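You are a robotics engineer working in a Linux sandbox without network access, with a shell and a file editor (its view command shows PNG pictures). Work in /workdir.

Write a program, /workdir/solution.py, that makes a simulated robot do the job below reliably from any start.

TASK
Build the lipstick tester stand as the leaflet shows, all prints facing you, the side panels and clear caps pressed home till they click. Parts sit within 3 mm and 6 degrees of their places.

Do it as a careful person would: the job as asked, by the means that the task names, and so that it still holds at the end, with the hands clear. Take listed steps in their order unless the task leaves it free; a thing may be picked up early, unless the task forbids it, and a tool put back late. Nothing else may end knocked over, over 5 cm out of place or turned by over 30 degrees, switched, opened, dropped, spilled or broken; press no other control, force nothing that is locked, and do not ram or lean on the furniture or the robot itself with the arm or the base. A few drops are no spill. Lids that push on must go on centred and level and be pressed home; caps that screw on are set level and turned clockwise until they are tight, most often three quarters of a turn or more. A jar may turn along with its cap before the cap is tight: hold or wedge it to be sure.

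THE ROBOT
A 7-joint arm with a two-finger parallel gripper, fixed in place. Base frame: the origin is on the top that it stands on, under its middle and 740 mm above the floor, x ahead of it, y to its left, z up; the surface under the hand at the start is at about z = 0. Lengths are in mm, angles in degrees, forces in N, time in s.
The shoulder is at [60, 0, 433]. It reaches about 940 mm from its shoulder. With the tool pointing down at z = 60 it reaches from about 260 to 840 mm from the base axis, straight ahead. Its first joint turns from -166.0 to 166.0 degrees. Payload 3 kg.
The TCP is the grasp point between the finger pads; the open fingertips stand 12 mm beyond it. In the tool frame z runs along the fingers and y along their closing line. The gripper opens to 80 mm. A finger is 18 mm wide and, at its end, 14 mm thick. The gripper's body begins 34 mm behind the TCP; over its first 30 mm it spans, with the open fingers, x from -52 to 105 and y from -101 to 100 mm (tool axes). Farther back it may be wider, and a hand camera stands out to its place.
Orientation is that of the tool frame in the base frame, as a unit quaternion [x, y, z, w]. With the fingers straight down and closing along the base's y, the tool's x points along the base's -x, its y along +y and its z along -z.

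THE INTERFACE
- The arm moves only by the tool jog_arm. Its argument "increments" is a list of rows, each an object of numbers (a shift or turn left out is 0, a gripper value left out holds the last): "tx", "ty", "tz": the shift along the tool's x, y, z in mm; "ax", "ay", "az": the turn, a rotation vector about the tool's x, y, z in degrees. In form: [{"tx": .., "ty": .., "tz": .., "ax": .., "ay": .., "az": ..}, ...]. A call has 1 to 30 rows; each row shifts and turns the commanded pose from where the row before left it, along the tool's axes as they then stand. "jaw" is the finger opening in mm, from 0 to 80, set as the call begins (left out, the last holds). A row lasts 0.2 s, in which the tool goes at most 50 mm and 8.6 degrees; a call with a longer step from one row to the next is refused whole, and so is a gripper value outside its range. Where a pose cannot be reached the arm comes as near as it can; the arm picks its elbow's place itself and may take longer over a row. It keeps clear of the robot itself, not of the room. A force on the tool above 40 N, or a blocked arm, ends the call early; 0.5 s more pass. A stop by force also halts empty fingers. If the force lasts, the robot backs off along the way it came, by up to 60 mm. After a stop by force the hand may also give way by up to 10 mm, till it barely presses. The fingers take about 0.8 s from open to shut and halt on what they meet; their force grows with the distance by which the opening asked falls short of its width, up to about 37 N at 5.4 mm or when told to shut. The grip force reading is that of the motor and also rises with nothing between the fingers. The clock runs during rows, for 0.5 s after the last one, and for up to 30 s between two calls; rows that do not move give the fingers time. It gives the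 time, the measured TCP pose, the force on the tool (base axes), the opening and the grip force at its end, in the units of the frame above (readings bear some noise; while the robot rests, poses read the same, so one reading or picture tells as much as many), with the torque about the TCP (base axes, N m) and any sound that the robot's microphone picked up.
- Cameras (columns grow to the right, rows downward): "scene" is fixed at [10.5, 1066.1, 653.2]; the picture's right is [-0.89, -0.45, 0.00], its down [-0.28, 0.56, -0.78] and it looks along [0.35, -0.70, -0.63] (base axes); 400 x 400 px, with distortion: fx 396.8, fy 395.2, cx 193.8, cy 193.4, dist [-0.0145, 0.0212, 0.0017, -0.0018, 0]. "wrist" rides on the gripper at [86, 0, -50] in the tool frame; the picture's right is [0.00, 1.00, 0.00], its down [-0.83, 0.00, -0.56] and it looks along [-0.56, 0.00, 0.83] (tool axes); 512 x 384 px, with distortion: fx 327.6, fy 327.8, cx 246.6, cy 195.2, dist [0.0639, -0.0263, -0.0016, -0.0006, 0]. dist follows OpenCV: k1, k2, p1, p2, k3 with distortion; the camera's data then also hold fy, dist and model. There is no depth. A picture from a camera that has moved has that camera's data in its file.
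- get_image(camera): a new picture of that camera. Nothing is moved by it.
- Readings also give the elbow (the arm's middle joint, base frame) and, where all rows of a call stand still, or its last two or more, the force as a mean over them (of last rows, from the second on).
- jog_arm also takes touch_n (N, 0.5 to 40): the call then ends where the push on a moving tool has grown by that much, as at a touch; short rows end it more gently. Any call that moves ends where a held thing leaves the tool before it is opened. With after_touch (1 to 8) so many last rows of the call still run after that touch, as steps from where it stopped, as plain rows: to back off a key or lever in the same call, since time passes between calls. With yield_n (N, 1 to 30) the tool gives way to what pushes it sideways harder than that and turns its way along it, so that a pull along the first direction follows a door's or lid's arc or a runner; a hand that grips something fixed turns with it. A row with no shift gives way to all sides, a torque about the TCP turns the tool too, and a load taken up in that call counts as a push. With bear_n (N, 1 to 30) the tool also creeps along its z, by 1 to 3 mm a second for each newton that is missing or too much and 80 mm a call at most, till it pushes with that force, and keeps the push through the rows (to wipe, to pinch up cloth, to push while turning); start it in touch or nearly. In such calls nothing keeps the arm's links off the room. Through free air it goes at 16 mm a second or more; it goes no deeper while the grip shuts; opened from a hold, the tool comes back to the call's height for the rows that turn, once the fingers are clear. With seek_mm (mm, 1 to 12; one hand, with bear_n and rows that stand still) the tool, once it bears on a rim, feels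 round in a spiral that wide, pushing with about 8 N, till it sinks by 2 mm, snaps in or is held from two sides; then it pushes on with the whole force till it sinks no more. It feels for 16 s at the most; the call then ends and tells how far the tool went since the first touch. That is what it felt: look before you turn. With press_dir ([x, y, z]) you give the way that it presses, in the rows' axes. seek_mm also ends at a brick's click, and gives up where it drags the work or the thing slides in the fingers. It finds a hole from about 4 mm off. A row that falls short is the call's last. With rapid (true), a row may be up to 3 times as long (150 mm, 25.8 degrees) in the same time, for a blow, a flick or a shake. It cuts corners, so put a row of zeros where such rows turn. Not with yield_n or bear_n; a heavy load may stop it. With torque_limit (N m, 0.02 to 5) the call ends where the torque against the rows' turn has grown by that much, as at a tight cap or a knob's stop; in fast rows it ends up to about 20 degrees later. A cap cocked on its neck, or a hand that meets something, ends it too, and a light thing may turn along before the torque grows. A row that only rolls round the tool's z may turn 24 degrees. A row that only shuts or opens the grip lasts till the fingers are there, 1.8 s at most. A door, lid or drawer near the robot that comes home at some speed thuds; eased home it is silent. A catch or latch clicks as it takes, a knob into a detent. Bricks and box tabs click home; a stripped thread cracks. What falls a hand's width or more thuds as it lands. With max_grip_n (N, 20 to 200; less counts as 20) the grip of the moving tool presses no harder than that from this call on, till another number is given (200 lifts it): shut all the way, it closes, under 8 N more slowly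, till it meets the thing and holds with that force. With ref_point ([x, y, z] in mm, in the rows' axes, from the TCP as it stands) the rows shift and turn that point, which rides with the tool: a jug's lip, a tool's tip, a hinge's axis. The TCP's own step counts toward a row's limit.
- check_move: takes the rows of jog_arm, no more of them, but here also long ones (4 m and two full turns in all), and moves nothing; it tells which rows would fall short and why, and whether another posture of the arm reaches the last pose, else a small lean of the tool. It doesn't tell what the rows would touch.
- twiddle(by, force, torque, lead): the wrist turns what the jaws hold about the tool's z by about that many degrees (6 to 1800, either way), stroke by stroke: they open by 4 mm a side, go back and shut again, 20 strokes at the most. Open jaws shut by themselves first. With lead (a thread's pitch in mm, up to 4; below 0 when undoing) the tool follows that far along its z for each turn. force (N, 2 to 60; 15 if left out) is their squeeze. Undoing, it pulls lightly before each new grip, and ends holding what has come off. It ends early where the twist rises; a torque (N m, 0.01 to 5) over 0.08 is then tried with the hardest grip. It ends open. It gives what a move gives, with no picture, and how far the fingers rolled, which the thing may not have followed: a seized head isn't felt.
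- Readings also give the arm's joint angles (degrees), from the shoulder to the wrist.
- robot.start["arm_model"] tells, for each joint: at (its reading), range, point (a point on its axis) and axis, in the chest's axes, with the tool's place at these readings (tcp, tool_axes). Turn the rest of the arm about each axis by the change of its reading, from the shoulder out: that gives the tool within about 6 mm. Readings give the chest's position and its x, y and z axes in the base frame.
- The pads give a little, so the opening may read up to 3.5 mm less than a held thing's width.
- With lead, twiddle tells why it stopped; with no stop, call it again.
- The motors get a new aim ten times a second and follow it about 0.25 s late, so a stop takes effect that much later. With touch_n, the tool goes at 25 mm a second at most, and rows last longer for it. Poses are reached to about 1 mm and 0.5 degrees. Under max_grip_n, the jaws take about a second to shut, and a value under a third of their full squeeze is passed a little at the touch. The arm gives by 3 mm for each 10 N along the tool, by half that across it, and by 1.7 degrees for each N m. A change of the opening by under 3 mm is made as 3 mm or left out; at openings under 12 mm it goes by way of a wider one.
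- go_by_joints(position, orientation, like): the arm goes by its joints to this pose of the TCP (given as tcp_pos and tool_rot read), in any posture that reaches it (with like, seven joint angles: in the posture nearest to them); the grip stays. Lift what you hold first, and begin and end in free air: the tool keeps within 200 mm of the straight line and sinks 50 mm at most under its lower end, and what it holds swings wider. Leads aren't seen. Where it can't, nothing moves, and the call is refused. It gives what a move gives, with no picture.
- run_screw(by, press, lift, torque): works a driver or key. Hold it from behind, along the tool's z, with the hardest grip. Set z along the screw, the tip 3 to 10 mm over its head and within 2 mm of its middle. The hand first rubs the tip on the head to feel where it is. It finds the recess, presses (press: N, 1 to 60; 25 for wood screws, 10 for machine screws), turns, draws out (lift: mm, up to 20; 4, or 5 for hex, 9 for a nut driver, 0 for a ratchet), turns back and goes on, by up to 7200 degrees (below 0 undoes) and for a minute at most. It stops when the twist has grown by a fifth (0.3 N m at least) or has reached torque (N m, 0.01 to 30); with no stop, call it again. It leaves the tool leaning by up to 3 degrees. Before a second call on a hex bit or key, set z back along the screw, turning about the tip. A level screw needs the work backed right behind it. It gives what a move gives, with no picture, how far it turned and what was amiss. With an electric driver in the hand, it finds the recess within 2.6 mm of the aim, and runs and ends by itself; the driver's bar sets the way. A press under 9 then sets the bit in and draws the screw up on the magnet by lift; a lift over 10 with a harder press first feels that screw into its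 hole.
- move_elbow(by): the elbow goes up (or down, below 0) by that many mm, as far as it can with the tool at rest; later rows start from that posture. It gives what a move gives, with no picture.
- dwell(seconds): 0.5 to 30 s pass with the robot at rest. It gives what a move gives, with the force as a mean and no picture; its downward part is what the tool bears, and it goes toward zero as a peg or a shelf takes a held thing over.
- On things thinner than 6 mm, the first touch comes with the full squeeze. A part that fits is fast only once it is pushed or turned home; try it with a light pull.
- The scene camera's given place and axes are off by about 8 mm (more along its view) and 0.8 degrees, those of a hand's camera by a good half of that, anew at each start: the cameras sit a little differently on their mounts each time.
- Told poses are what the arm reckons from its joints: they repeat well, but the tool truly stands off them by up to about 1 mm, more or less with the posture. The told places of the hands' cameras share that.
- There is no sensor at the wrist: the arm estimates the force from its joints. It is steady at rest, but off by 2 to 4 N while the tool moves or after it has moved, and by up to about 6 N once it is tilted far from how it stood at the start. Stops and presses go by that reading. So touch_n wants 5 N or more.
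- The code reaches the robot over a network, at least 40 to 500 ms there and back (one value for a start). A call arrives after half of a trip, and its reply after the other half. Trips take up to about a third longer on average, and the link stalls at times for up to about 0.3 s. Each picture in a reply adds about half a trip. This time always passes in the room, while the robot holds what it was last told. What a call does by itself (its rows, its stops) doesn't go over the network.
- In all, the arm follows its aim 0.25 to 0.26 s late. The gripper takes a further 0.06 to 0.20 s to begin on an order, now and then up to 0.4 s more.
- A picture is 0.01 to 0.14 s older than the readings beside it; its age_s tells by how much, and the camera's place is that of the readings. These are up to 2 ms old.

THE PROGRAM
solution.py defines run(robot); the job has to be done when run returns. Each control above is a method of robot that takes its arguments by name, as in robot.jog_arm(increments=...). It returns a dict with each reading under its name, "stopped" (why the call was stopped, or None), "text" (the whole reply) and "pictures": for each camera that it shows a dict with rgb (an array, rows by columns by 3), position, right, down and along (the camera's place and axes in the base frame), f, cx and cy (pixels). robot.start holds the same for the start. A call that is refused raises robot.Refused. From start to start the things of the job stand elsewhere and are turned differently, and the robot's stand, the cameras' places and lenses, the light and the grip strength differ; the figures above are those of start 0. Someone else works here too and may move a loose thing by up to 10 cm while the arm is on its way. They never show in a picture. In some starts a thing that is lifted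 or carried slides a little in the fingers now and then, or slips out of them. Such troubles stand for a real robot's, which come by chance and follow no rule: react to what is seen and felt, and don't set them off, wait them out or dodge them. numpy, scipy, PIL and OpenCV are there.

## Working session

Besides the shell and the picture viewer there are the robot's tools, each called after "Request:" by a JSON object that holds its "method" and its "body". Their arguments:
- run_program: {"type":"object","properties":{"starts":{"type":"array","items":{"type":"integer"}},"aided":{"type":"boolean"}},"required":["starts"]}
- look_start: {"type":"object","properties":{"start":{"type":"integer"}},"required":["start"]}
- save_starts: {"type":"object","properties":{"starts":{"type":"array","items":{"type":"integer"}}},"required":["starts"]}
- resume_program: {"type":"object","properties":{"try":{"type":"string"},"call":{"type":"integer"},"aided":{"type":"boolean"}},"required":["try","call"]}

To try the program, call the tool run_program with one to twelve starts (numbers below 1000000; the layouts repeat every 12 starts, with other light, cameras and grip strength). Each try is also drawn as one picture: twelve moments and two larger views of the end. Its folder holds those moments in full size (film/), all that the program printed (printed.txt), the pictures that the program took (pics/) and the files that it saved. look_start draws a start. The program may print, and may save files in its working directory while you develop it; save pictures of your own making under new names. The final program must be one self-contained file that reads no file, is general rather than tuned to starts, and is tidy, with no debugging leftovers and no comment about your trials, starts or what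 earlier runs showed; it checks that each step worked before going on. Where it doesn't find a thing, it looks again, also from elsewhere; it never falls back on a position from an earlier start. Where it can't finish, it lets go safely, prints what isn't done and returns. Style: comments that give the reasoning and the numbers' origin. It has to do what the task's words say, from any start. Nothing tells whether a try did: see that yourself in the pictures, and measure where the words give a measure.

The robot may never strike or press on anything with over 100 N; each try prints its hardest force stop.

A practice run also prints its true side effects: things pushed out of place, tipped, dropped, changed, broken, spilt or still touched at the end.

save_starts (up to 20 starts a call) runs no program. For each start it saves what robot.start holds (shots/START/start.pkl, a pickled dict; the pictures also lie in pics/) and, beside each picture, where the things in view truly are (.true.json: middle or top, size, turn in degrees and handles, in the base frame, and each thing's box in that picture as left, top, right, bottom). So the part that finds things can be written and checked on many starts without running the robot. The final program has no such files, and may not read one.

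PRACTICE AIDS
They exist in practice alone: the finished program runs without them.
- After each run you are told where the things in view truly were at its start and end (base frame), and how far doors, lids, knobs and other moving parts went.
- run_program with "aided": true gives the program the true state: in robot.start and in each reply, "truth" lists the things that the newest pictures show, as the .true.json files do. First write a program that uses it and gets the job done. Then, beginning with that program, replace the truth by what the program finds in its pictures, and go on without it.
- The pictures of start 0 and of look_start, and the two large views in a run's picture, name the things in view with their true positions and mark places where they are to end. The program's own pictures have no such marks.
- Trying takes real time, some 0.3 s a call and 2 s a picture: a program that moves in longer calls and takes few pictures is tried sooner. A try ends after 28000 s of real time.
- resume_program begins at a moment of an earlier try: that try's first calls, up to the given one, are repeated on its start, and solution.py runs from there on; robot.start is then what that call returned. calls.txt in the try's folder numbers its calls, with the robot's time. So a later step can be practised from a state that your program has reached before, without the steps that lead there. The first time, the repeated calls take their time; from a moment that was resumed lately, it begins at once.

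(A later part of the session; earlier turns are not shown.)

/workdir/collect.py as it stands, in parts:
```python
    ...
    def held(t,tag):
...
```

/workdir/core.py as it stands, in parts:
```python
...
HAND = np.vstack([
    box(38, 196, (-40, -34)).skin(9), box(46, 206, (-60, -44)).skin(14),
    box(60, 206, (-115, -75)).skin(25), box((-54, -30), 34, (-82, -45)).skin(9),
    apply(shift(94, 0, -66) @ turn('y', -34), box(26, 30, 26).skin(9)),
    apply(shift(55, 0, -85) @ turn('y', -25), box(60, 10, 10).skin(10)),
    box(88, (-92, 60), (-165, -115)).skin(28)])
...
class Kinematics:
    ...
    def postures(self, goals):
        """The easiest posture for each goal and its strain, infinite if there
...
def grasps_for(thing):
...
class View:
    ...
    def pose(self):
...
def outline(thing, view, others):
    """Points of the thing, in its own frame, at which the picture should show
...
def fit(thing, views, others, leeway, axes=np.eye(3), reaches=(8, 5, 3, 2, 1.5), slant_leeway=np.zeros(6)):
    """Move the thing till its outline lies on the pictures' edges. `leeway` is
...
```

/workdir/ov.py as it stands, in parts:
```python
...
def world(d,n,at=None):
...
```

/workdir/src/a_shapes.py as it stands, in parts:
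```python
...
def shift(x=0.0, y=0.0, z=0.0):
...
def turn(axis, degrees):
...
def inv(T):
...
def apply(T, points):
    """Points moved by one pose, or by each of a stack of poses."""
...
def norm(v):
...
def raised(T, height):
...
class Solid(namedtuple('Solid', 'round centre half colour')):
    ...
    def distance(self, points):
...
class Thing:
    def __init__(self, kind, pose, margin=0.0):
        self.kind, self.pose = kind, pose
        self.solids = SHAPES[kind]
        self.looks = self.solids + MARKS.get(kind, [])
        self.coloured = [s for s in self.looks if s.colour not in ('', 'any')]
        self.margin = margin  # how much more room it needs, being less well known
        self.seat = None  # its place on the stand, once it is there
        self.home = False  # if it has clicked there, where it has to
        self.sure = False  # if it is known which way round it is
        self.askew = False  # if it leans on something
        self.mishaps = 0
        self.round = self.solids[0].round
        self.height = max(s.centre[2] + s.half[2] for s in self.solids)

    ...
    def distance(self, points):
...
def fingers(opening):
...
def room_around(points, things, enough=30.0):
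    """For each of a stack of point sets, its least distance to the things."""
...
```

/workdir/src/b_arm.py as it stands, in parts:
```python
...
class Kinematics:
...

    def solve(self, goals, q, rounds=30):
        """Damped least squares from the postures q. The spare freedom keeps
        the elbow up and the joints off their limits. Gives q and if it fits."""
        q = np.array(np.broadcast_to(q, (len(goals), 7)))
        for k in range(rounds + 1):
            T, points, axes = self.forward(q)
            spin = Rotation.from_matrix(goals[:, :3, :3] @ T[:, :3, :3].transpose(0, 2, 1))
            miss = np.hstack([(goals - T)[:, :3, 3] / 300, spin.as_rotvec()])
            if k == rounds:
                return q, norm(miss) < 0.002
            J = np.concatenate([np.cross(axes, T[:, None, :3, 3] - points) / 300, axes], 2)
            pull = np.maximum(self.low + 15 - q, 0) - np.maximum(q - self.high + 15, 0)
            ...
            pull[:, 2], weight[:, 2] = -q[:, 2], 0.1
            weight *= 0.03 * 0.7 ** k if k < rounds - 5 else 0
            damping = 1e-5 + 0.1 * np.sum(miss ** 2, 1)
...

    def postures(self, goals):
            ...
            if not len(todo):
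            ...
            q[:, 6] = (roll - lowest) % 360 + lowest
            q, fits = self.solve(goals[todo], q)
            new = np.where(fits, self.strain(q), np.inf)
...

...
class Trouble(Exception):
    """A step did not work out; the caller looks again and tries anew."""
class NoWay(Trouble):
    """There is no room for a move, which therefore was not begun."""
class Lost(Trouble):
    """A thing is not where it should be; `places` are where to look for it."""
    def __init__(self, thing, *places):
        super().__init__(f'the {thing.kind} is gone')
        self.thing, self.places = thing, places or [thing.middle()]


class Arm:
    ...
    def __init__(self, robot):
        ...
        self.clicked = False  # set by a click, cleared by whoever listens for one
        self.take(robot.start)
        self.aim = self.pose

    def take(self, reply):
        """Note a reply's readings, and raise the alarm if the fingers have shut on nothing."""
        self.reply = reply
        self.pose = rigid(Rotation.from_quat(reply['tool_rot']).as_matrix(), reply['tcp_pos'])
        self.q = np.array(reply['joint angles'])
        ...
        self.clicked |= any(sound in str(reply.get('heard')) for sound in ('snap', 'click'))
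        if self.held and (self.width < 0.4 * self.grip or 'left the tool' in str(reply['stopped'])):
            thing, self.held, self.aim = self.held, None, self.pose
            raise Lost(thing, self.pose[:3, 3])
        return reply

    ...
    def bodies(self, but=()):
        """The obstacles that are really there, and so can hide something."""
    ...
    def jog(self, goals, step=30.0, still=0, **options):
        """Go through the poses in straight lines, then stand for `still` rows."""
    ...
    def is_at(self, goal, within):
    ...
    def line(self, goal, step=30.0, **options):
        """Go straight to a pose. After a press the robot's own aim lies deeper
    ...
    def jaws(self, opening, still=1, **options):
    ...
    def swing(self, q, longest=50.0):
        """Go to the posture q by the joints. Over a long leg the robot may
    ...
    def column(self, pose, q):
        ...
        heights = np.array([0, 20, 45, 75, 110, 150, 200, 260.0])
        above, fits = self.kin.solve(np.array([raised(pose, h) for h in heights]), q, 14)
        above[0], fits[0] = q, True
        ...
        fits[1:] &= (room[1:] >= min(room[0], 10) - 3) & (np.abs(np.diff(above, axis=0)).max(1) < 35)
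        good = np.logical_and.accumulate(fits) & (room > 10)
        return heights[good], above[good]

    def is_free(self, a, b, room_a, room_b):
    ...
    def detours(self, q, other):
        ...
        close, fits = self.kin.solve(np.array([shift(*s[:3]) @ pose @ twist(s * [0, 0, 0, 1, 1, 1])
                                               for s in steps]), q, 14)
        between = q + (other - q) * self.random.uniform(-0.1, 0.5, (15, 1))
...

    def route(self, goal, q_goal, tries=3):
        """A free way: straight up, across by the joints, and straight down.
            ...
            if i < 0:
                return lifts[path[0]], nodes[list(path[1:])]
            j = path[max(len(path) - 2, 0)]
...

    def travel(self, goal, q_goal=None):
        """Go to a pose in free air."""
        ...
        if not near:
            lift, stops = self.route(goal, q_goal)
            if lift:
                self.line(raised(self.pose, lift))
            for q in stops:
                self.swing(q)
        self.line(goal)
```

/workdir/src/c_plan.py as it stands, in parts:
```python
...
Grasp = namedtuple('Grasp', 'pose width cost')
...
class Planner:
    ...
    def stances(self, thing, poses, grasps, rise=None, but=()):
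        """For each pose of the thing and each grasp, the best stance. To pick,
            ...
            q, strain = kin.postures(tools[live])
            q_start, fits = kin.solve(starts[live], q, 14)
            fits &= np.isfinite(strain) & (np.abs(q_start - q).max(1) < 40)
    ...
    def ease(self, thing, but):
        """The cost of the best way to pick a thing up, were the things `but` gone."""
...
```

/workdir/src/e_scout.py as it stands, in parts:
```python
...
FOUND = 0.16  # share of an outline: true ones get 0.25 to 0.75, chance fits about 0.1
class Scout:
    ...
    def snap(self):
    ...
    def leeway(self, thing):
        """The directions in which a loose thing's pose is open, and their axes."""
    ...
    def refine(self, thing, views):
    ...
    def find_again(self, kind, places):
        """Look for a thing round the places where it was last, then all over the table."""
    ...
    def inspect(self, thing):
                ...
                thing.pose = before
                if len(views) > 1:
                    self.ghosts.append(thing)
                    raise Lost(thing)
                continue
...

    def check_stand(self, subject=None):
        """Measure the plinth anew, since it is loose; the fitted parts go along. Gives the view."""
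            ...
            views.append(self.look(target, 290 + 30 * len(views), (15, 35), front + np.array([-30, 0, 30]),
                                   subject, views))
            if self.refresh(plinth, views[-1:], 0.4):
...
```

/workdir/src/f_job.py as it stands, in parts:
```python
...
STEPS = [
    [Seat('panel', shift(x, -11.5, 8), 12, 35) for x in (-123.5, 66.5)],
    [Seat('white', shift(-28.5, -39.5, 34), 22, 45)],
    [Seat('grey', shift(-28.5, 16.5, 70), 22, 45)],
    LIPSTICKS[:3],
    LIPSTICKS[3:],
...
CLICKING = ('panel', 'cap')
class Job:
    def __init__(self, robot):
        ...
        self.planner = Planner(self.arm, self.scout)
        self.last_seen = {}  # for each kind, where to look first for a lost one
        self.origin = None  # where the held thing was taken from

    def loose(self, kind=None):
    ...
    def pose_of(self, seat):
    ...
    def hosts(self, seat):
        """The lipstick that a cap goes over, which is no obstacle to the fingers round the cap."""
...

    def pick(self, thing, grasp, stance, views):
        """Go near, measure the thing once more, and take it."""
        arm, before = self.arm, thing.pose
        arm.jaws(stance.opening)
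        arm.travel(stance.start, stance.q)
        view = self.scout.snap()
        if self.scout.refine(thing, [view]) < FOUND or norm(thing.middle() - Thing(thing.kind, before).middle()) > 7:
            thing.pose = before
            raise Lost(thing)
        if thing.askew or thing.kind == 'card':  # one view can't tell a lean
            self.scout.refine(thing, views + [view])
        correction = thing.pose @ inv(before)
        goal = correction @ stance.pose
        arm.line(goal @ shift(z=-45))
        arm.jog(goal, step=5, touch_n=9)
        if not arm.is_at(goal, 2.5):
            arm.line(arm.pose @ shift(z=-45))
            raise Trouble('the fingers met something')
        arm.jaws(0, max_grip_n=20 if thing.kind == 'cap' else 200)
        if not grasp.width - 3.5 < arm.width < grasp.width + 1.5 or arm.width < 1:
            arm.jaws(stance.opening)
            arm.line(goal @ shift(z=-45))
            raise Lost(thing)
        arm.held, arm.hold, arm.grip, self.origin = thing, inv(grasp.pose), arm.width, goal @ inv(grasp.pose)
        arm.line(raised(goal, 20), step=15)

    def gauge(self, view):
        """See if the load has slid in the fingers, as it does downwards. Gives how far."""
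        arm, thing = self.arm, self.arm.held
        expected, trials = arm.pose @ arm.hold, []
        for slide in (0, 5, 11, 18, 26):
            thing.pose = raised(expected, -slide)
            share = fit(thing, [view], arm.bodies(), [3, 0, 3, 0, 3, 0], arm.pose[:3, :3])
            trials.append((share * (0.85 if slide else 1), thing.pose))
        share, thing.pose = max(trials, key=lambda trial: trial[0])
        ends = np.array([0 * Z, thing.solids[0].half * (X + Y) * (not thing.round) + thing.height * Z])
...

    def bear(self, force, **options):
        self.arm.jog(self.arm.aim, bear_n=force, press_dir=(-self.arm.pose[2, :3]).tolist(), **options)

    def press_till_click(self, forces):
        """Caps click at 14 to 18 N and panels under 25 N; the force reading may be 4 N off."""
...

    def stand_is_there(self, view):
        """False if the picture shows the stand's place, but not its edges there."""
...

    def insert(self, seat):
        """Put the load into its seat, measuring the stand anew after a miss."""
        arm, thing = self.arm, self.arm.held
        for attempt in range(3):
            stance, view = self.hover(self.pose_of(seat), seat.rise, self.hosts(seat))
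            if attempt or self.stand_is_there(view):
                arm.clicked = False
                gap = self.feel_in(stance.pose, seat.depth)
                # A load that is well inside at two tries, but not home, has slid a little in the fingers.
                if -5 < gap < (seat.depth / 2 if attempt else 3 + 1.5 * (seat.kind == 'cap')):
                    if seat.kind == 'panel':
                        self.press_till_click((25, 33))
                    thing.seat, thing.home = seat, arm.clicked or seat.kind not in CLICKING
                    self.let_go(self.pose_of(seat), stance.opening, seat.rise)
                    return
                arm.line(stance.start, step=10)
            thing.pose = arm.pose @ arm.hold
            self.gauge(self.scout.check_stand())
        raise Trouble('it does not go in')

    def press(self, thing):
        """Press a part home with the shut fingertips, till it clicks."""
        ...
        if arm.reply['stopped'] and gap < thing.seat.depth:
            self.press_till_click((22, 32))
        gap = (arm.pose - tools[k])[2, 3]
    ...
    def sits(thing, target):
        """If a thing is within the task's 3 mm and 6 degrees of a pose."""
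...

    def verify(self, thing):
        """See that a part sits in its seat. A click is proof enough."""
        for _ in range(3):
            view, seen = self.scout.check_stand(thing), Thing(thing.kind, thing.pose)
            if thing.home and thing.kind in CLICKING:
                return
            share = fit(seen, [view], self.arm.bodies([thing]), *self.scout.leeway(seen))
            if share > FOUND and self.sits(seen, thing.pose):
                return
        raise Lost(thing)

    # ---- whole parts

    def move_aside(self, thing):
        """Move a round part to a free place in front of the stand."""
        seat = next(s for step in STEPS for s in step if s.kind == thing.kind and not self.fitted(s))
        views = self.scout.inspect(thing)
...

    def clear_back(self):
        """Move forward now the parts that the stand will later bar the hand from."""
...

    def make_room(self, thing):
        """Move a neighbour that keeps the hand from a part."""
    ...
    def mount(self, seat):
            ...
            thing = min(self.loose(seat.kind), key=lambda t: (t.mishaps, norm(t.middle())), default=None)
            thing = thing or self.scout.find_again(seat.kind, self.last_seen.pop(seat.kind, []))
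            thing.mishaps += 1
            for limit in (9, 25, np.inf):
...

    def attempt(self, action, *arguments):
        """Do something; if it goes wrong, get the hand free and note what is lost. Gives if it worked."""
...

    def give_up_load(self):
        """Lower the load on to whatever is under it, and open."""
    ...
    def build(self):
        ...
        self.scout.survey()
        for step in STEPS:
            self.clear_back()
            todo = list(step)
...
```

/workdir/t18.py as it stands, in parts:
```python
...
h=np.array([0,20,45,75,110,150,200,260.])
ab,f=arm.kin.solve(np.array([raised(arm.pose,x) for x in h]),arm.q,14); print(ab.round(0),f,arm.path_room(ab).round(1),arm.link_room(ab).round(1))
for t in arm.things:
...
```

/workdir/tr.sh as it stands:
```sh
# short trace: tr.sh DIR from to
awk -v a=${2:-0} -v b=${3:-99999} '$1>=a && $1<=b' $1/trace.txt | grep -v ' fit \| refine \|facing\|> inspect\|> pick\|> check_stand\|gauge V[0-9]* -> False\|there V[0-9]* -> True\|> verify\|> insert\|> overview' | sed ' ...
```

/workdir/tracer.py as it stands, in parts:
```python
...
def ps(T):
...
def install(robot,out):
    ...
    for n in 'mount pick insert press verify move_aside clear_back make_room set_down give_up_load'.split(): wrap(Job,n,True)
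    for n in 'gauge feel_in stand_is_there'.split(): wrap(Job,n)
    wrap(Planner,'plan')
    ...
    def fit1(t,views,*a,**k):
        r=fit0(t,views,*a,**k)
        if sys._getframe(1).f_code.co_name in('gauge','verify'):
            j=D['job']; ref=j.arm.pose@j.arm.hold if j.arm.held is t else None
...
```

```bash
cd /workdir && python - <<'E'
p='src/b_arm.py'; s=open(p).read()
s=s.replace('''    def solve(self, goals, q, rounds=30):
        """Damped least squares from the postures q. The spare freedom keeps
        the elbow up and the joints off their limits. Gives q and if it fits."""''','''    def solve(self, goals, q, rounds=14, settle=False):
        """Damped least squares from the postures q. To `settle` is to use the spare
        freedom to keep the elbow up and the joints off their limits. Gives q and if it fits."""''')
s=s.replace("weight *= 0.03 * 0.7 ** k if k < rounds - 5 else 0","weight *= 0.03 * 0.7 ** k if settle and k < rounds - 5 else 0")
s=s.replace("q, fits = self.solve(goals[todo], q)","q, fits = self.solve(goals[todo], q, 30, settle=True)")
s=s.replace("for h in heights]), q, 14)","for h in heights]), q)").replace("for s in steps]), q, 14)","for s in steps]), q)")
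s=s.replace("""        good = np.logical_and.accumulate(fits) & (room > 10)
""","""        good = np.logical_and.accumulate(fits)
        good &= room >= min(room[good].max(), 10)
""")
s=s.replace("""                return lifts[path[0]], nodes[list(path[1:])]""","""                return lifts[path[0]], nodes[list(path)]""")
s=s.replace("""            lift, stops = self.route(goal, q_goal)
            if lift:
                self.line(raised(self.pose, lift))
            for q in stops:
                self.swing(q)
""","""            for _ in range(3):  # on the way up the robot picks its own posture
                lift, stops = self.route(goal, q_goal)
                if lift:
                    self.line(raised(self.pose, lift))
                if np.abs(stops[0] - self.q).max() < 12:
                    break
            for q in stops[1:]:
                self.swing(q)
""")
s=s.replace("""        super().__init__(f'the {thing.kind} is gone')
        self.thing, self.places = thing, places or [thing.middle()]""","""        super().__init__(f'the {thing.kind} is not where it should be')
        self.thing, self.places = thing, places or [thing.middle()]""")
s=s.replace("""        if self.held and (self.width < 0.4 * self.grip or 'left the tool' in str(reply['stopped'])):
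            thing, self.held, self.aim = self.held, None, self.pose
            raise Lost(thing, self.pose[:3, 3])
""","""        if self.held and (self.width < 0.4 * self.grip or 'left the tool' in str(reply['stopped'])):
            thing, self.held, self.aim = self.held, None, self.pose
            raise Lost(thing, (before + self.pose[:3, 3]) / 2, before)
""")
s=s.replace("""        self.reply = reply
        self.pose =""","""        self.reply, before = reply, self.reply['tcp_pos']
        self.pose =""")
s=s.replace("""        self.take(robot.start)
""","""        self.reply = robot.start
        self.take(robot.start)
""")
s=s.replace("self.reply, before = reply, self.reply['tcp_pos']","self.reply, before = reply, np.array(self.reply['tcp_pos'])")
open(p,'w').write(s)
p='src/c_plan.py'; s=open(p).read()
s=s.replace("kin.solve(starts[live], q, 14)","kin.solve(starts[live], q)")
open(p,'w').write(s)
p='src/a_shapes.py'; s=open(p).read()
s=s.replace("""        self.mishaps = 0
""","""        self.steady = False  # if it has been missed, but turned out not to have moved
        self.mishaps = 0
""")
open(p,'w').write(s)

p='src/f_job.py'; s=open(p).read()
a=s.index("    def pick("); b=s.index("    def bear(")
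s=s[:a]+'''    def pick(self, thing, grasp, stance, views):
        """Go near, see that the thing is still there, and take it."""
        arm, before, middle = self.arm, thing.pose, thing.middle()
        arm.jaws(stance.opening)
        arm.travel(stance.start, stance.q)
        view = self.scout.snap()
        if len(outline(thing, view, arm.bodies())[0]) > 30:
            if self.scout.refine(thing, [view]) < FOUND or norm(thing.middle() - middle) > 7:
                thing.pose = before
                if not thing.steady:
                    raise Lost(thing)
            elif thing.askew or thing.kind == 'card':  # one view can't tell a lean
                self.scout.refine(thing, views + [view])
        goal = thing.pose @ inv(before) @ stance.pose
        arm.line(goal @ shift(z=-45))
        arm.jog(goal, step=5, touch_n=9)
        if arm.is_at(goal, 2.5):
            arm.jaws(0, max_grip_n=20 if thing.kind == 'cap' else 200)  # a cap's wall is thin
        if not (arm.is_at(goal, 4) and max(grasp.width - 3.5, 1) < arm.width < grasp.width + 1.5):
            arm.jaws(stance.opening)
            arm.line(goal @ shift(z=-55))
            raise Lost(thing)
        arm.held, arm.hold, arm.grip, self.origin = thing, inv(grasp.pose), arm.width, goal @ inv(grasp.pose)
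        arm.line(raised(goal, 20), step=15)

    def hover(self, target, rise, but=()):
        """Carry the load to above its target. Gives the stance."""
        arm = self.arm
        stance = self.planner.stances(arm.held, [target], [Grasp(inv(arm.hold), arm.grip, 0)], rise, but)[0][0]
        if stance.pose is None:
            raise NoWay('there is no room to set it down')
        arm.travel(stance.start, stance.q)
        return stance

'''+s[b:]
a=s.index("    def press_till_click("); b=s.index("    def stand_is_there(")
s=s[:a]+'''    def press_till_click(self):
        """Caps click at 14 to 18 N and panels under 25 N; the force reading may be 4 N off."""
        for force in (23, 30):
            if not self.arm.clicked:
                self.bear(force, still=8)

    def feel_in(self, goal, depth):
        """Lower the load till it touches, then ease it in: first by a push, which
        the chamfers guide, then by a spiral. Gives how high it stays, and if it is in.
        A load that has slid in the fingers touches early and stays high, but sinks as far."""
        arm = self.arm
        arm.jog(raised(goal, -6), step=2.5, touch_n=5)
        gap = first = (arm.pose - goal)[2, 3]
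        for options in (dict(still=8), dict(still=2, seek_mm=3)):
            if max(2.5, first - depth + 2.5) < gap < depth + 14 and depth:
                self.bear(12, **options)
                gap = (arm.pose - goal)[2, 3]
        return gap, -5 < gap < max(depth - 4.5, first - 0.6 * depth)

    def let_go(self, pose, opening, rise):
        arm = self.arm
        thing, arm.held = arm.held, None
        thing.pose = pose
        arm.jaws(opening)
        arm.line(raised(arm.pose, rise))

    def set_down(self, rest):
        stance = self.hover(rest, 35)
        slotted = self.arm.held.kind in ('panel', 'card') and rest[2, 2] > 0.99  # back into the rack
        self.feel_in(stance.pose, (26 - rest[2, 3]) * slotted)
        self.arm.held.margin = 1.0
        self.let_go(rest, stance.opening, 35)

'''+s[b:]
a=s.index("    def insert("); b=s.index("    def press(")
s=s[:a]+'''    def insert(self, seat):
        """Put the load into its seat, measuring the stand anew after a miss."""
        arm, thing = self.arm, self.arm.held
        for attempt in range(3):
            if attempt:
                self.scout.check_stand()
            stance = self.hover(self.pose_of(seat), seat.rise, self.hosts(seat))
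            if attempt or self.stand_is_there(self.scout.snap()):
                arm.clicked = False
                gap, inside = self.feel_in(stance.pose, seat.depth)
                if inside:
                    if seat.kind == 'panel':
                        self.press_till_click()
                    thing.seat, thing.home, thing.askew = seat, arm.clicked or seat.kind not in CLICKING, gap > 2.5
                    self.let_go(self.pose_of(seat), stance.opening, seat.rise)
                    return
                arm.line(stance.start, step=10)
        thing.sure = False
        raise Trouble('it does not go in')

'''+s[b:]
s=s.replace("self.press_till_click((22, 32))","self.press_till_click()")
a=s.index("    def verify("); b=s.index("    # ---- whole parts")
s=s[:a]+'''    def verify(self, thing):
        """See that a part sits in its seat. A click is proof enough; if not
        even its height was felt, it takes two views to tell."""
        views = []
        for _ in range(3):
            views.append(self.scout.check_stand(thing, views))
            seen = Thing(thing.kind, thing.pose)
            seen.askew = thing.askew
            share = fit(seen, views, self.arm.bodies([thing]), *self.scout.leeway(seen))
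            if (thing.home and thing.kind in CLICKING
                    or share > FOUND and self.sits(seen, thing.pose) and len(views) > thing.askew):
                thing.askew = False
                return
        raise Lost(thing)

'''+s[b:]
a=s.index("    def clear_back("); b=s.index("    def make_room(")
s=s[:a]+'''    def clear_back(self, step):
        """Before a step, move forward the parts that it would bar the hand from."""
        arm = self.arm
        for thing in [t for t in self.loose() if t.round]:
            built = [Thing(s.kind, self.pose_of(s), 1) for s in step if s.kind != thing.kind or s.kind == 'cap']
            if thing in arm.things and min([t.distance(thing.middle()) for t in built], default=np.inf) < 170:
                free = self.planner.ease(thing, self.loose())
                arm.things += built
                barred = self.planner.ease(thing, self.loose())
                del arm.things[-len(built):]
                for _ in range(3 if barred > max(free + 2, 13) else 0):
                    if thing not in arm.things or self.attempt(self.move_aside, thing):
                        break
                    self.make_room(thing)

'''+s[b:]
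s=s.replace("""        for step in STEPS:
            self.clear_back()""","""        for step in STEPS:
            self.clear_back(step)""")
s=s.replace("""            thing = thing or self.scout.find_again(seat.kind, self.last_seen.pop(seat.kind, []))
""","""            thing = thing or self.scout.find_again(seat.kind, [])
""")
s=s.replace("""        self.last_seen = {}  # for each kind, where to look first for a lost one
""","")
a=s.index("    def attempt("); b=s.index("    def give_up_load(")
s=s[:a]+'''    def recover(self, lost):
        """Find a lost thing at once, for till then it is an unknown obstacle."""
        old = lost.thing
        new = self.scout.find_again(old.kind, lost.places)
        new.mishaps, new.steady = old.mishaps, norm(new.middle() - old.middle()) < 4

    def attempt(self, action, *arguments):
        """Do something; if it goes wrong, get the hand free and find what is lost. Gives if it worked."""
        arm = self.arm
        try:
            action(*arguments)
            return True
        except Lost as lost:
            print(f'Looking again: {lost}.')
            arm.things.remove(lost.thing)
            self.attempt(self.recover, lost)
        except (Trouble, arm.robot.Refused) as trouble:
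            print(f'Trying again: {trouble}.')
            if arm.held and action not in (self.set_down, self.give_up_load):
                if not self.attempt(self.set_down, self.origin) and arm.held:
                    self.attempt(self.give_up_load)
        return False

'''+s[b:]
open(p,'w').write(s)
p='src/e_scout.py'; s=open(p).read()
s=s.replace("def check_stand(self, subject=None):","def check_stand(self, subject=None, unlike=()):")
s=s.replace("                                   subject, views))","                                   subject, [*unlike, *views]))")
s=s.replace("""                if len(views) > 1:
                    self.ghosts.append(thing)
                    raise Lost(thing)""","""                if len(views) > 1:
                    self.ghosts += [thing] * thing.steady  # it has been taken for a part twice
                    raise Lost(thing)""")
open(p,'w').write(s)
s=open('tracer.py').read()
s=s.replace("'gauge feel_in","'feel_in").replace("in('gauge','verify')","in('verify',)")
open('tracer.py','w').write(s)
E
sh build.sh; python -c "import tracer"; python t18.py | tail -1
```

```text
[0.]
```

Request:
{"method": "run_program", "body": {"starts": [0,1]}}

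```text
start 0: the program ran to its end; ended at 1015 s after 574 calls; force stops 0; side effects: none; picture: runs/026_start0/film.png
truly, at the start (base frame, mm): lipstick stand plinth middle [381.0, 347.0, 10.0], turned -90.0 degrees; white tier bar middle [198.0, 327.0, 9.0], turned -88.0 degrees; ruby tester lipstick middle [164.0, 555.0, 38.0], turned 131.0 degrees; coral tester lipstick middle [135.0, 652.0, 38.0], turned 151.0 degrees; peony tester lipstick middle [482.0, 523.0, 38.0], turned -24.0 degrees; grey tier bar middle [255.0, 350.0, 9.0], turned -90.0 degrees; violet tester lipstick middle [76.0, 707.0, 38.0], turned 88.0 degrees; cocoa tester lipstick middle [434.0, 535.0, 38.0], turned 35.0 degrees; sand tester lipstick middle [280.0, 711.0, 38.0], turned -133.0 degrees; header card middle [383.0, 53.0, 104.0], turned -91.0 degrees; applicator pot middle [141.0, 489.0, 27.0], turned 25.0 degrees; stepped side panel middle [277.0, 96.0, 58.0], turned -91.0 degrees; stepped side panel middle [275.0, 16.0, 58.0], turned -91.0 degrees; clear lipstick cap middle [130.0, 401.0, 11.0], turned 172.0 degrees; clear lipstick cap middle [482.0, 402.0, 11.0], turned -71.0 degrees; clear lipstick cap middle [534.0, 572.0, 11.0], turned -161.0 degrees
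truly, at the end (base frame, mm): lipstick stand plinth middle [381.0, 347.0, 10.0], turned -90.0 degrees; white tier bar middle [341.0, 376.0, 43.0], turned -90.0 degrees; ruby tester lipstick middle [342.0, 430.0, 76.0], turned 171.0 degrees; coral tester lipstick middle [342.0, 376.0, 76.0], turned -165.0 degrees; peony tester lipstick middle [341.0, 321.0, 76.0], turned -175.0 degrees; grey tier bar middle [397.0, 375.0, 79.0], turned -90.0 degrees; violet tester lipstick middle [398.0, 431.0, 112.0], turned 82.0 degrees; cocoa tester lipstick middle [398.0, 375.0, 112.0], turned 113.0 degrees; sand tester lipstick middle [398.0, 320.0, 112.0], turned -154.0 degrees; header card middle [383.0, 53.0, 104.0], turned -91.0 degrees; applicator pot middle [141.0, 489.0, 27.0], turned 25.0 degrees; stepped side panel middle [369.0, 280.0, 50.0], turned -90.0 degrees; stepped side panel middle [369.0, 470.0, 50.0], turned -90.0 degrees; clear lipstick cap middle [398.0, 431.0, 132.0], turned 30.0 degrees; clear lipstick cap middle [482.0, 402.0, 11.0], turned -71.0 degrees; clear lipstick cap middle [534.0, 572.0, 11.0], turned -161.0 degrees
Trying again: there is no free way.
Trying again: there is no free way.
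Trying again: no grasp of the cap has room.
Trying again: no grasp of the cap has room.
Trying again: no grasp of the cap has room.
Trying again: no grasp of the cap has room.
Trying again: no grasp of the cap has room.
Trying again: no grasp of the cap has room.
Trying again: no grasp of the cap has room.
Trying again: no grasp of the cap has room.
Trying again: no grasp of the cap has room.
Trying again: no grasp of the cap has room.
Trying again: no grasp of the cap has room.
Trying again: no grasp of the cap has room.
Trying again: no grasp of the cap has room.
Trying again: no grasp of the cap has room.
Trying again: no grasp of the cap has room.
Trying again: no grasp of the cap has room.
Trying again: no grasp of the cap has room.
Trying again: no grasp of the cap has room.
Not done: cap, cap, cap, pot, card
calls 574 time 1014.7 cpu 258
plinth (381.6 346.8 -0.0 y-89.9)

start 1: the program ran to its end; ended at 1189 s after 671 calls; force stops 0; side effects: none; picture: runs/026_start1/film.png
truly, at the start (base frame, mm): lipstick stand plinth middle [585.0, 46.0, 10.0], turned -135.0 degrees; white tier bar middle [383.0, 232.0, 9.0], turned -18.0 degrees; ruby tester lipstick middle [594.0, 228.0, 38.0], turned 79.0 degrees; coral tester lipstick middle [700.0, -1.0, 38.0], turned -9.0 degrees; peony tester lipstick middle [836.0, 217.0, 38.0], turned -93.0 degrees; grey tier bar middle [480.0, 121.0, 9.0], turned -135.0 degrees; violet tester lipstick middle [457.0, 391.0, 38.0], turned -144.0 degrees; cocoa tester lipstick middle [492.0, 296.0, 38.0], turned -35.0 degrees; sand tester lipstick middle [885.0, 266.0, 38.0], turned -69.0 degrees; header card middle [394.0, -154.0, 104.0], turned -136.0 degrees; applicator pot middle [316.0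, 126.0, 27.0], turned 99.0 degrees; stepped side panel middle [350.0, -49.0, 58.0], turned -136.0 degrees; stepped side panel middle [292.0, -104.0, 58.0], turned -136.0 degrees; clear lipstick cap middle [548.0, 260.0, 11.0], turned 43.0 degrees; clear lipstick cap middle [505.0, 451.0, 11.0], turned -152.0 degrees; clear lipstick cap middle [579.0, 435.0, 11.0], turned -147.0 degrees
truly, at the end (base frame, mm): lipstick stand plinth middle [584.0, 44.0, 10.0], turned -134.0 degrees; white tier bar middle [576.0, 93.0, 43.0], turned -134.0 degrees; ruby tester lipstick middle [614.0, 132.0, 76.0], turned 103.0 degrees; coral tester lipstick middle [576.0, 92.0, 76.0], turned -16.0 degrees; peony tester lipstick middle [537.0, 53.0, 76.0], turned -103.0 degrees; grey tier bar middle [615.0, 53.0, 79.0], turned -134.0 degrees; violet tester lipstick middle [654.0, 93.0, 112.0], turned -28.0 degrees; cocoa tester lipstick middle [616.0, 53.0, 112.0], turned -56.0 degrees; sand tester lipstick middle [577.0, 14.0, 112.0], turned -151.0 degrees; header card middle [394.0, -154.0, 104.0], turned -136.0 degrees; applicator pot middle [316.0, 126.0, 27.0], turned 99.0 degrees; stepped side panel middle [529.0, 5.0, 50.0], turned -134.0 degrees; stepped side panel middle [661.0, 141.0, 50.0], turned -134.0 degrees; clear lipstick cap middle [654.0, 93.0, 132.0], turned 91.0 degrees; clear lipstick cap middle [616.0, 53.0, 132.0], turned -46.0 degrees; clear lipstick cap middle [577.0, 14.0, 132.0], turned -55.0 degrees
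Looking again: the cap is not where it should be.
Trying again: no grasp of the cap has room.
Looking again: the cap is not where it should be.
Looking again: the cap is not where it should be.
Trying again: no grasp of the cap has room.
Trying again: no grasp of the cap has room.
Trying again: no grasp of the cap has room.
Trying again: no grasp of the cap has room.
Trying again: no grasp of the cap has room.
Not done: cap, pot, card
calls 671 time 1188.5 cpu 268
plinth (584.4 43.6 0.0 y-134.0)
```

```bash
cd /workdir && sh tr.sh runs/026_start0 45 9999 130 | grep -v '! mount\|clear_back' | head -70; cat > t20.py <<'E'
from ov import *
import tracer,sys
j,L,S=world(sys.argv[1],int(sys.argv[2])); arm=j.arm
P=inv(j.scout.plinth.pose)
for t in arm.things:
    if t.kind in('leaflet','goods','tray','cap','card','rack'): print(t.kind,tracer.ps(P@t.pose),t.margin)
for t in arm.things:
    if t.kind=='cap' and t.pose[2,3]<30:
        print(tracer.ps(P@t.pose),j.planner.ease(t,[]),{o.kind:round(j.planner.ease(t,[o]),1) for o in arm.things if o is not t and o.distance(t.middle())<130})
E
python t20.py runs/026_start0 570; python t20.py runs/026_start1 670
```

```text
 47 88 39 plan panel(275.9 15.9 16.0 y-90.9) (369.7 470.2 8.0 y-89.9) 35 [] 9 -> [grasp(0 9 56 lean0 c0.0) stance(c6.5 o18.0) (369
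 48 90 61 ! pick NoWay there is no free way
 48 90 61 > mount seat:panel(66,-12)
 54 122 64 plan panel(277.6 94.8 16.0 y-91.5) (370.1 280.2 8.0 y-89.9) 35 [] 9 -> [grasp(0 9 57 lean10 c0.2) stance(c3.9 o18.0) (3
 80 170 72 feel_in (379.1 280.2 65.4 y-179.9 t170.0) 12 -> [1.47 True]
 88 180 73 > mount seat:panel(-124,-12)
 92 187 76 plan panel(275.4 14.8 16.0 y-91.3) (369.7 470.3 8.0 y-89.9) 35 [] 9 -> [grasp(0 9 56 lean0 c0.0) stance(c2.5 o18.0) (36
 106 220 104 ! insert NoWay there is no free way
 106 220 104 > set_down (275.4 15.8 16.0 y-91.2)
 108 240 104 feel_in (284.4 15.6 72.0 y178.8 t180.0) 10.00 -> [0.40 True]
 110 243 104 > mount seat:panel(-124,-12)
 117 255 109 plan panel(275.8 15.3 16.0 y-90.7) (369.7 470.3 8.0 y-89.9) 35 [] 9 -> [grasp(0 9 56 lean0 c0.0) stance(c2.5 o18.0) (
 140 302 122 feel_in (378.7 470.3 64.0 y-179.9 t180.0) 12 -> [1.40 True]
 146 310 124 > mount seat:white(-28,-40)
 149 315 125 plan white(199.2 326.7 0.0 y-88.1) (342.0 375.1 34.0 y-89.9) 45 [] 9 -> [grasp(0 0 15 lean0 c0.0) stance(c5.6 o40.0) 
 165 341 128 feel_in (342.0 375.1 48.7 y-89.9 t180.0) 22 -> [-0.30 True]
 172 350 131 > mount seat:grey(-28,16)
 175 355 133 plan grey(255.8 350.8 0.0 y-89.9) (398.1 375.4 70.0 y-89.9) 45 [] 9 -> [grasp(0 0 22 lean0 c2.3) stance(c5.6 o46.0) (
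 191 382 137 feel_in (398.1 375.4 91.7 y-89.9 t180.0) 22 -> [0.60 True]
 196 388 140 > mount seat:violet(-82,16)
 199 393 141 plan violet(76.4 707.7 0.0 y144.3) (398.0 429.5 74.5 y-89.9) 35 [] 9 -> [grasp(0 0 50 lean0 c0.0) stance(c0.0 o28.0) 
 215 426 146 feel_in (398.0 429.5 124.2 y-59.9 t180.0) 13.50 -> [0.00 True]
 222 435 149 > mount seat:cocoa(-28,16)
 225 438 150 plan cocoa(434.6 535.8 -0.0 y-62.8) (398.0 375.6 74.5 y-89.9) 35 [] 9 -> [grasp(0 0 50 lean0 c0.0) stance(c0.0 o28.0)
 239 463 154 feel_in (398.0 375.6 124.2 y-74.9 t180.0) 13.50 -> [-0.10 True]
 246 471 156 > mount seat:sand(26,16)
 250 476 157 plan sand(280.3 712.1 -0.0 y81.0) (398.0 321.5 74.5 y-89.9) 35 [] 9 -> [grasp(0 0 50 lean0 c0.0) stance(c0.0 o28.0) (
 265 503 163 feel_in (398.0 321.5 124.2 y-74.9 t180.0) 13.50 -> [-0.70 True]
 272 512 165 > mount seat:ruby(-82,-40)
 275 517 166 plan ruby(163.6 556.0 -0.0 y-175.2) (341.8 429.4 38.5 y-89.9) 35 [] 9 -> [grasp(0 0 50 lean0 c0.0) stance(c0.0 o28.0)
 289 540 170 feel_in (341.8 429.4 88.2 y-14.9 t180.0) 13.50 -> [-0.30 True]
 297 552 173 > mount seat:coral(-28,-40)
 300 555 174 plan coral(135.6 652.7 -0.0 y-73.7) (341.9 375.4 38.5 y-89.9) 35 [] 9 -> [grasp(0 0 50 lean0 c0.0) stance(c0.0 o28.0)
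 316 584 178 feel_in (341.9 375.4 88.2 y0.1 t180.0) 13.50 -> [-0.60 True]
 324 596 180 > mount seat:peony(26,-40)
 327 599 182 plan peony(483.2 523.8 0.0 y-178.7) (342.0 321.5 38.5 y-89.9) 35 [] 9 -> [grasp(0 0 51 lean10 c0.2) stance(c0.0 o28.0
 346 637 189 feel_in (342.0 321.5 89.6 y-134.9 t170.0) 13.50 -> [-0.67 True]
 352 643 190 > mount seat:cap(-82,16)
 361 657 194 plan cap(153.1 398.7 10.4 top>171 t90) (397.9 429.5 110.0 y-89.9) 55 [violet(397.9 429.5 74.5 y-89.9)] 9 -> [grasp(-3
 370 672 195 > set_down (21.2 504.4 10.3 top>90 t90)
 375 683 197 feel_in (21.2 526.4 13.7 y180.0 t180.0) 0.00 -> [-0.20 False]
 379 687 197 plan cap(20.4 505.3 10.3 top>90 t90) (397.9 429.5 110.0 y-89.9) 55 [violet(397.9 429.5 74.5 y-89.9)] 25 -> [grasp(-6 
 396 718 201 feel_in (402.1 433.7 138.0 top>-135 t135) 21 -> [1.70 True]
 398 721 201 > press cap(397.9 429.5 110.0 y-89.9)
 406 737 204 > mount seat:cap(-28,16)
 414 748 209 plan cap(254.5 487.3 10.4 top>163 t90) (398.0 375.5 110.0 y-89.9) 55 [cocoa(398.0 375.5 74.5 y-89.9)] 9 -> [grasp(-3 
 422 762 210 > set_down (51.5 344.4 10.3 top>90 t90)
 427 775 212 feel_in (51.5 366.4 13.7 y-90.0 t180.0) 0.00 -> [0.30 False]
 432 781 214 plan cap(55.2 344.5 10.3 top>91 t90) (398.0 375.5 110.0 y-89.9) 55 [cocoa(398.0 375.5 74.5 y-89.9)] 25 -> [grasp(-6 0
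 448 809 218 feel_in (404.2 375.5 138.0 top>-180 t130) 21 -> [2.20 True]
 450 812 218 > press cap(398.0 375.5 110.0 y-89.9)
 459 829 221 > mount seat:cap(26,16)
 463 834 224 plan cap(256.3 469.2 10.4 top>43 t90) (398.1 321.5 110.0 y-89.9) 55 [sand(398.1 321.5 74.5 y-89.9)] 9 -> [grasp(-3 0 
 475 857 227 > set_down (21.5 344.4 10.3 top>90 t90)
 478 867 229 feel_in (21.5 366.4 13.7 y180.0 t180.0) 0.00 -> [0.40 False]
 484 874 231 plan cap(22.0 344.1 10.3 top>90 t90) (398.1 321.5 110.0 y-89.9) 55 [sand(398.1 321.5 74.5 y-89.9)] 25 -> [grasp(-6 0 
 501 906 235 feel_in (403.9 320.0 138.0 top>165 t135) 21 -> [1.60 True]
 503 908 235 > press cap(398.1 321.5 110.0 y-89.9)
 510 924 237 > mount seat:cap(-82,-40)
 513 927 238 ! plan NoWay no grasp of the cap has room
 513 927 238 > mount seat:cap(-28,-40)
 523 942 242 ! plan NoWay no grasp of the cap has room
 523 942 242 > mount seat:cap(26,-40)
 532 957 244 ! plan NoWay no grasp of the cap has room
 532 957 244 > mount seat:cap(-82,-40)
 536 963 246 ! plan NoWay no grasp of the cap has room
 536 963 246 > make_room cap(473.2 423.3 10.4 top>-70 t90)
 536 963 246 > mount seat:cap(-28,-40)
 539 966 246 ! plan NoWay no grasp of the cap has room
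 539 966 246 > make_room cap(554.0 579.4 10.3 top>-162 t90)
leaflet (61.2 139.9 5.7 top>88 t30) 4.0
card (291.5 1.7 4.0 y-0.8) 1.0
rack (291.4 -102.2 0.0 y-1.2) 2
goods (-469.5 0.1 0.0 y180.0) 0.0
tray (-262.0 -82.6 0.0 y-90.0) 1.0
cap (-76.2 94.4 10.4 top>19 t90) 0.0
cap (25.5 16.5 110.0 y-0.0) 0.0
cap (-28.5 16.5 110.0 y-0.0) 0.0
cap (-232.1 175.0 10.3 top>-72 t90) 0.0
cap (-363.6 -38.4 10.3 top>92 t90) 0.0
cap (-82.5 16.5 110.0 y-0.0) 0.0
(-76.2 94.4 10.4 top>19 t90) inf {'plinth': inf, 'leaflet': inf, 'panel': inf, 'easel': inf, 'white': inf, 'grey': inf, 'violet': inf, 'cocoa': inf, 'sand': inf, 'cap': inf}
(-232.1 175.0 10.3 top>-72 t90) inf {'plinth': inf, 'leaflet': np.float64(3.6), 'easel': inf}
(-363.6 -38.4 10.3 top>92 t90) inf {'goods': np.float64(7.6), 'tray': np.float64(10.4)}
leaflet (32.8 148.9 5.7 top>89 t30) 4.0
card (277.5 3.2 4.0 y-3.0) 1.0
rack (269.5 -103.4 -0.0 y-2.5) 2
goods (-471.8 15.5 0.0 y178.1) 0.0
tray (-259.1 -76.2 0.0 y-90.4) 1.0
cap (-134.4 116.7 10.3 top>-9 t90) 0.0
cap (25.5 16.5 110.0 y0.0) 0.0
cap (-28.5 16.5 110.0 y0.0) 0.0
cap (-82.5 16.5 110.0 y0.0) 0.0
cap (-82.5 -39.5 74.0 y0.0) 0.0
cap (-28.5 -39.5 74.0 y0.0) 0.0
(-134.4 116.7 10.3 top>-9 t90) inf {'plinth': inf, 'leaflet': inf, 'panel': inf, 'easel': inf, 'tray': inf, 'grey': inf, 'violet': inf}
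```

```bash
cd /workdir && cat > t20.py <<'E'
from ov import *
import tracer,sys
j,L,S=world(sys.argv[1],int(sys.argv[2])); arm=j.arm
P=inv(j.scout.plinth.pose)
for t in arm.things:
    if t.kind=='cap' and t.pose[2,3]<30:
        e=j.planner.ease(t,j.loose()); print(tracer.ps(P@t.pose),e)
        if e>13:
            for g in grasps_for(t)[-3:]:
                for spin in(0,180):
                    for sp in range(0,360,90):
                        pass
                    T=t.pose@turn('z',spin)@g.pose
                    print('  ',T[2,:3].round(2),T[2,3].round(1),{o.kind:round(float(r),1) for o in arm.things if o is not t for r in room_around(apply(T[None],np.vstack([HAND,fingers(56)])),[o]) if r<12},arm.kin.postures(T[None])[1].round(1))
print(arm.kin.low,arm.kin.high)
E
python t20.py runs/026_start0 47; sed -i 's/arm.q,14)/arm.q)/' t18.py; python t18.py
```

```text
(-35.0 108.5 10.4 top>-160 t90) 5.289403175267757
(-153.2 -91.6 10.4 top>-48 t90) 3.0349551081450152
(-140.9 -128.0 10.4 top>-108 t90) 3.00013655978458
(-232.7 174.7 10.3 top>-72 t90) inf
   [-0.  0. -1.] 13.7 {'leaflet': -5.7, 'easel': 9.5, 'peony': 0.6, 'cocoa': -1.2} [0.]
   [0. 0. 1.] 7.0 {} [inf]
   [ 0.27  0.77 -0.58] 16.3 {} [inf]
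   [-0.27 -0.77  0.58] 4.4 {} [inf]
   [-0.27 -0.77 -0.58] 16.3 {'plinth': -6.2, 'leaflet': -5.9, 'peony': -6.5, 'cocoa': -4.9} [inf]
   [0.27 0.77 0.58] 4.4 {'tray': -9.1, 'cocoa': -5.6} [inf]
(-363.7 -39.3 10.3 top>92 t90) 12.508148871106156
(-58.7 -273.3 10.4 top>82 t90) 1.52110656841945
[-164.  -99. -164.    6. -164.  -33. -209.] [164.  99. 164. 174. 164. 179. 119.]
[ 12.5  18.7  10.1 161.7 117.5  -2.9 -94.2] 17.1 None
[[  13.   19.   10.  162.  117.   -3.  -94.]
 [ -23.   18.   45.  166.  103.  -12.  -81.]
 [ -43.   19.   62.  162.  122.  -19. -104.]
 [ -58.   16.   74.  159.  138.  -23. -123.]
 [ -61.    3.   68.  155.  164.  -26. -166.]
 [  28.   -6.  -22.  154.  164.  -32. -170.]
 [  47.  -18.  -36.  153.  164.  -32. -156.]
 [  43.  -26.  -29.  148.  164.  -32. -155.]] [ True  True  True  True False False False False] [ 5.5 21.8 21.8 21.8 30.  30.  30.  30. ] [38. 38. 38. 38. 38. 38. 38. 38.]
column(60.2 -0.2 0.0 y0.0) 10 [21.8 21.8 21.8 21.8 30.  30.  30.  30. ]
panel(275.1 16.2 16.0 y-91.2) 1 [ 5.5 23.2 30.  30.  30.  30.  30.  30. ]
[0.]
```

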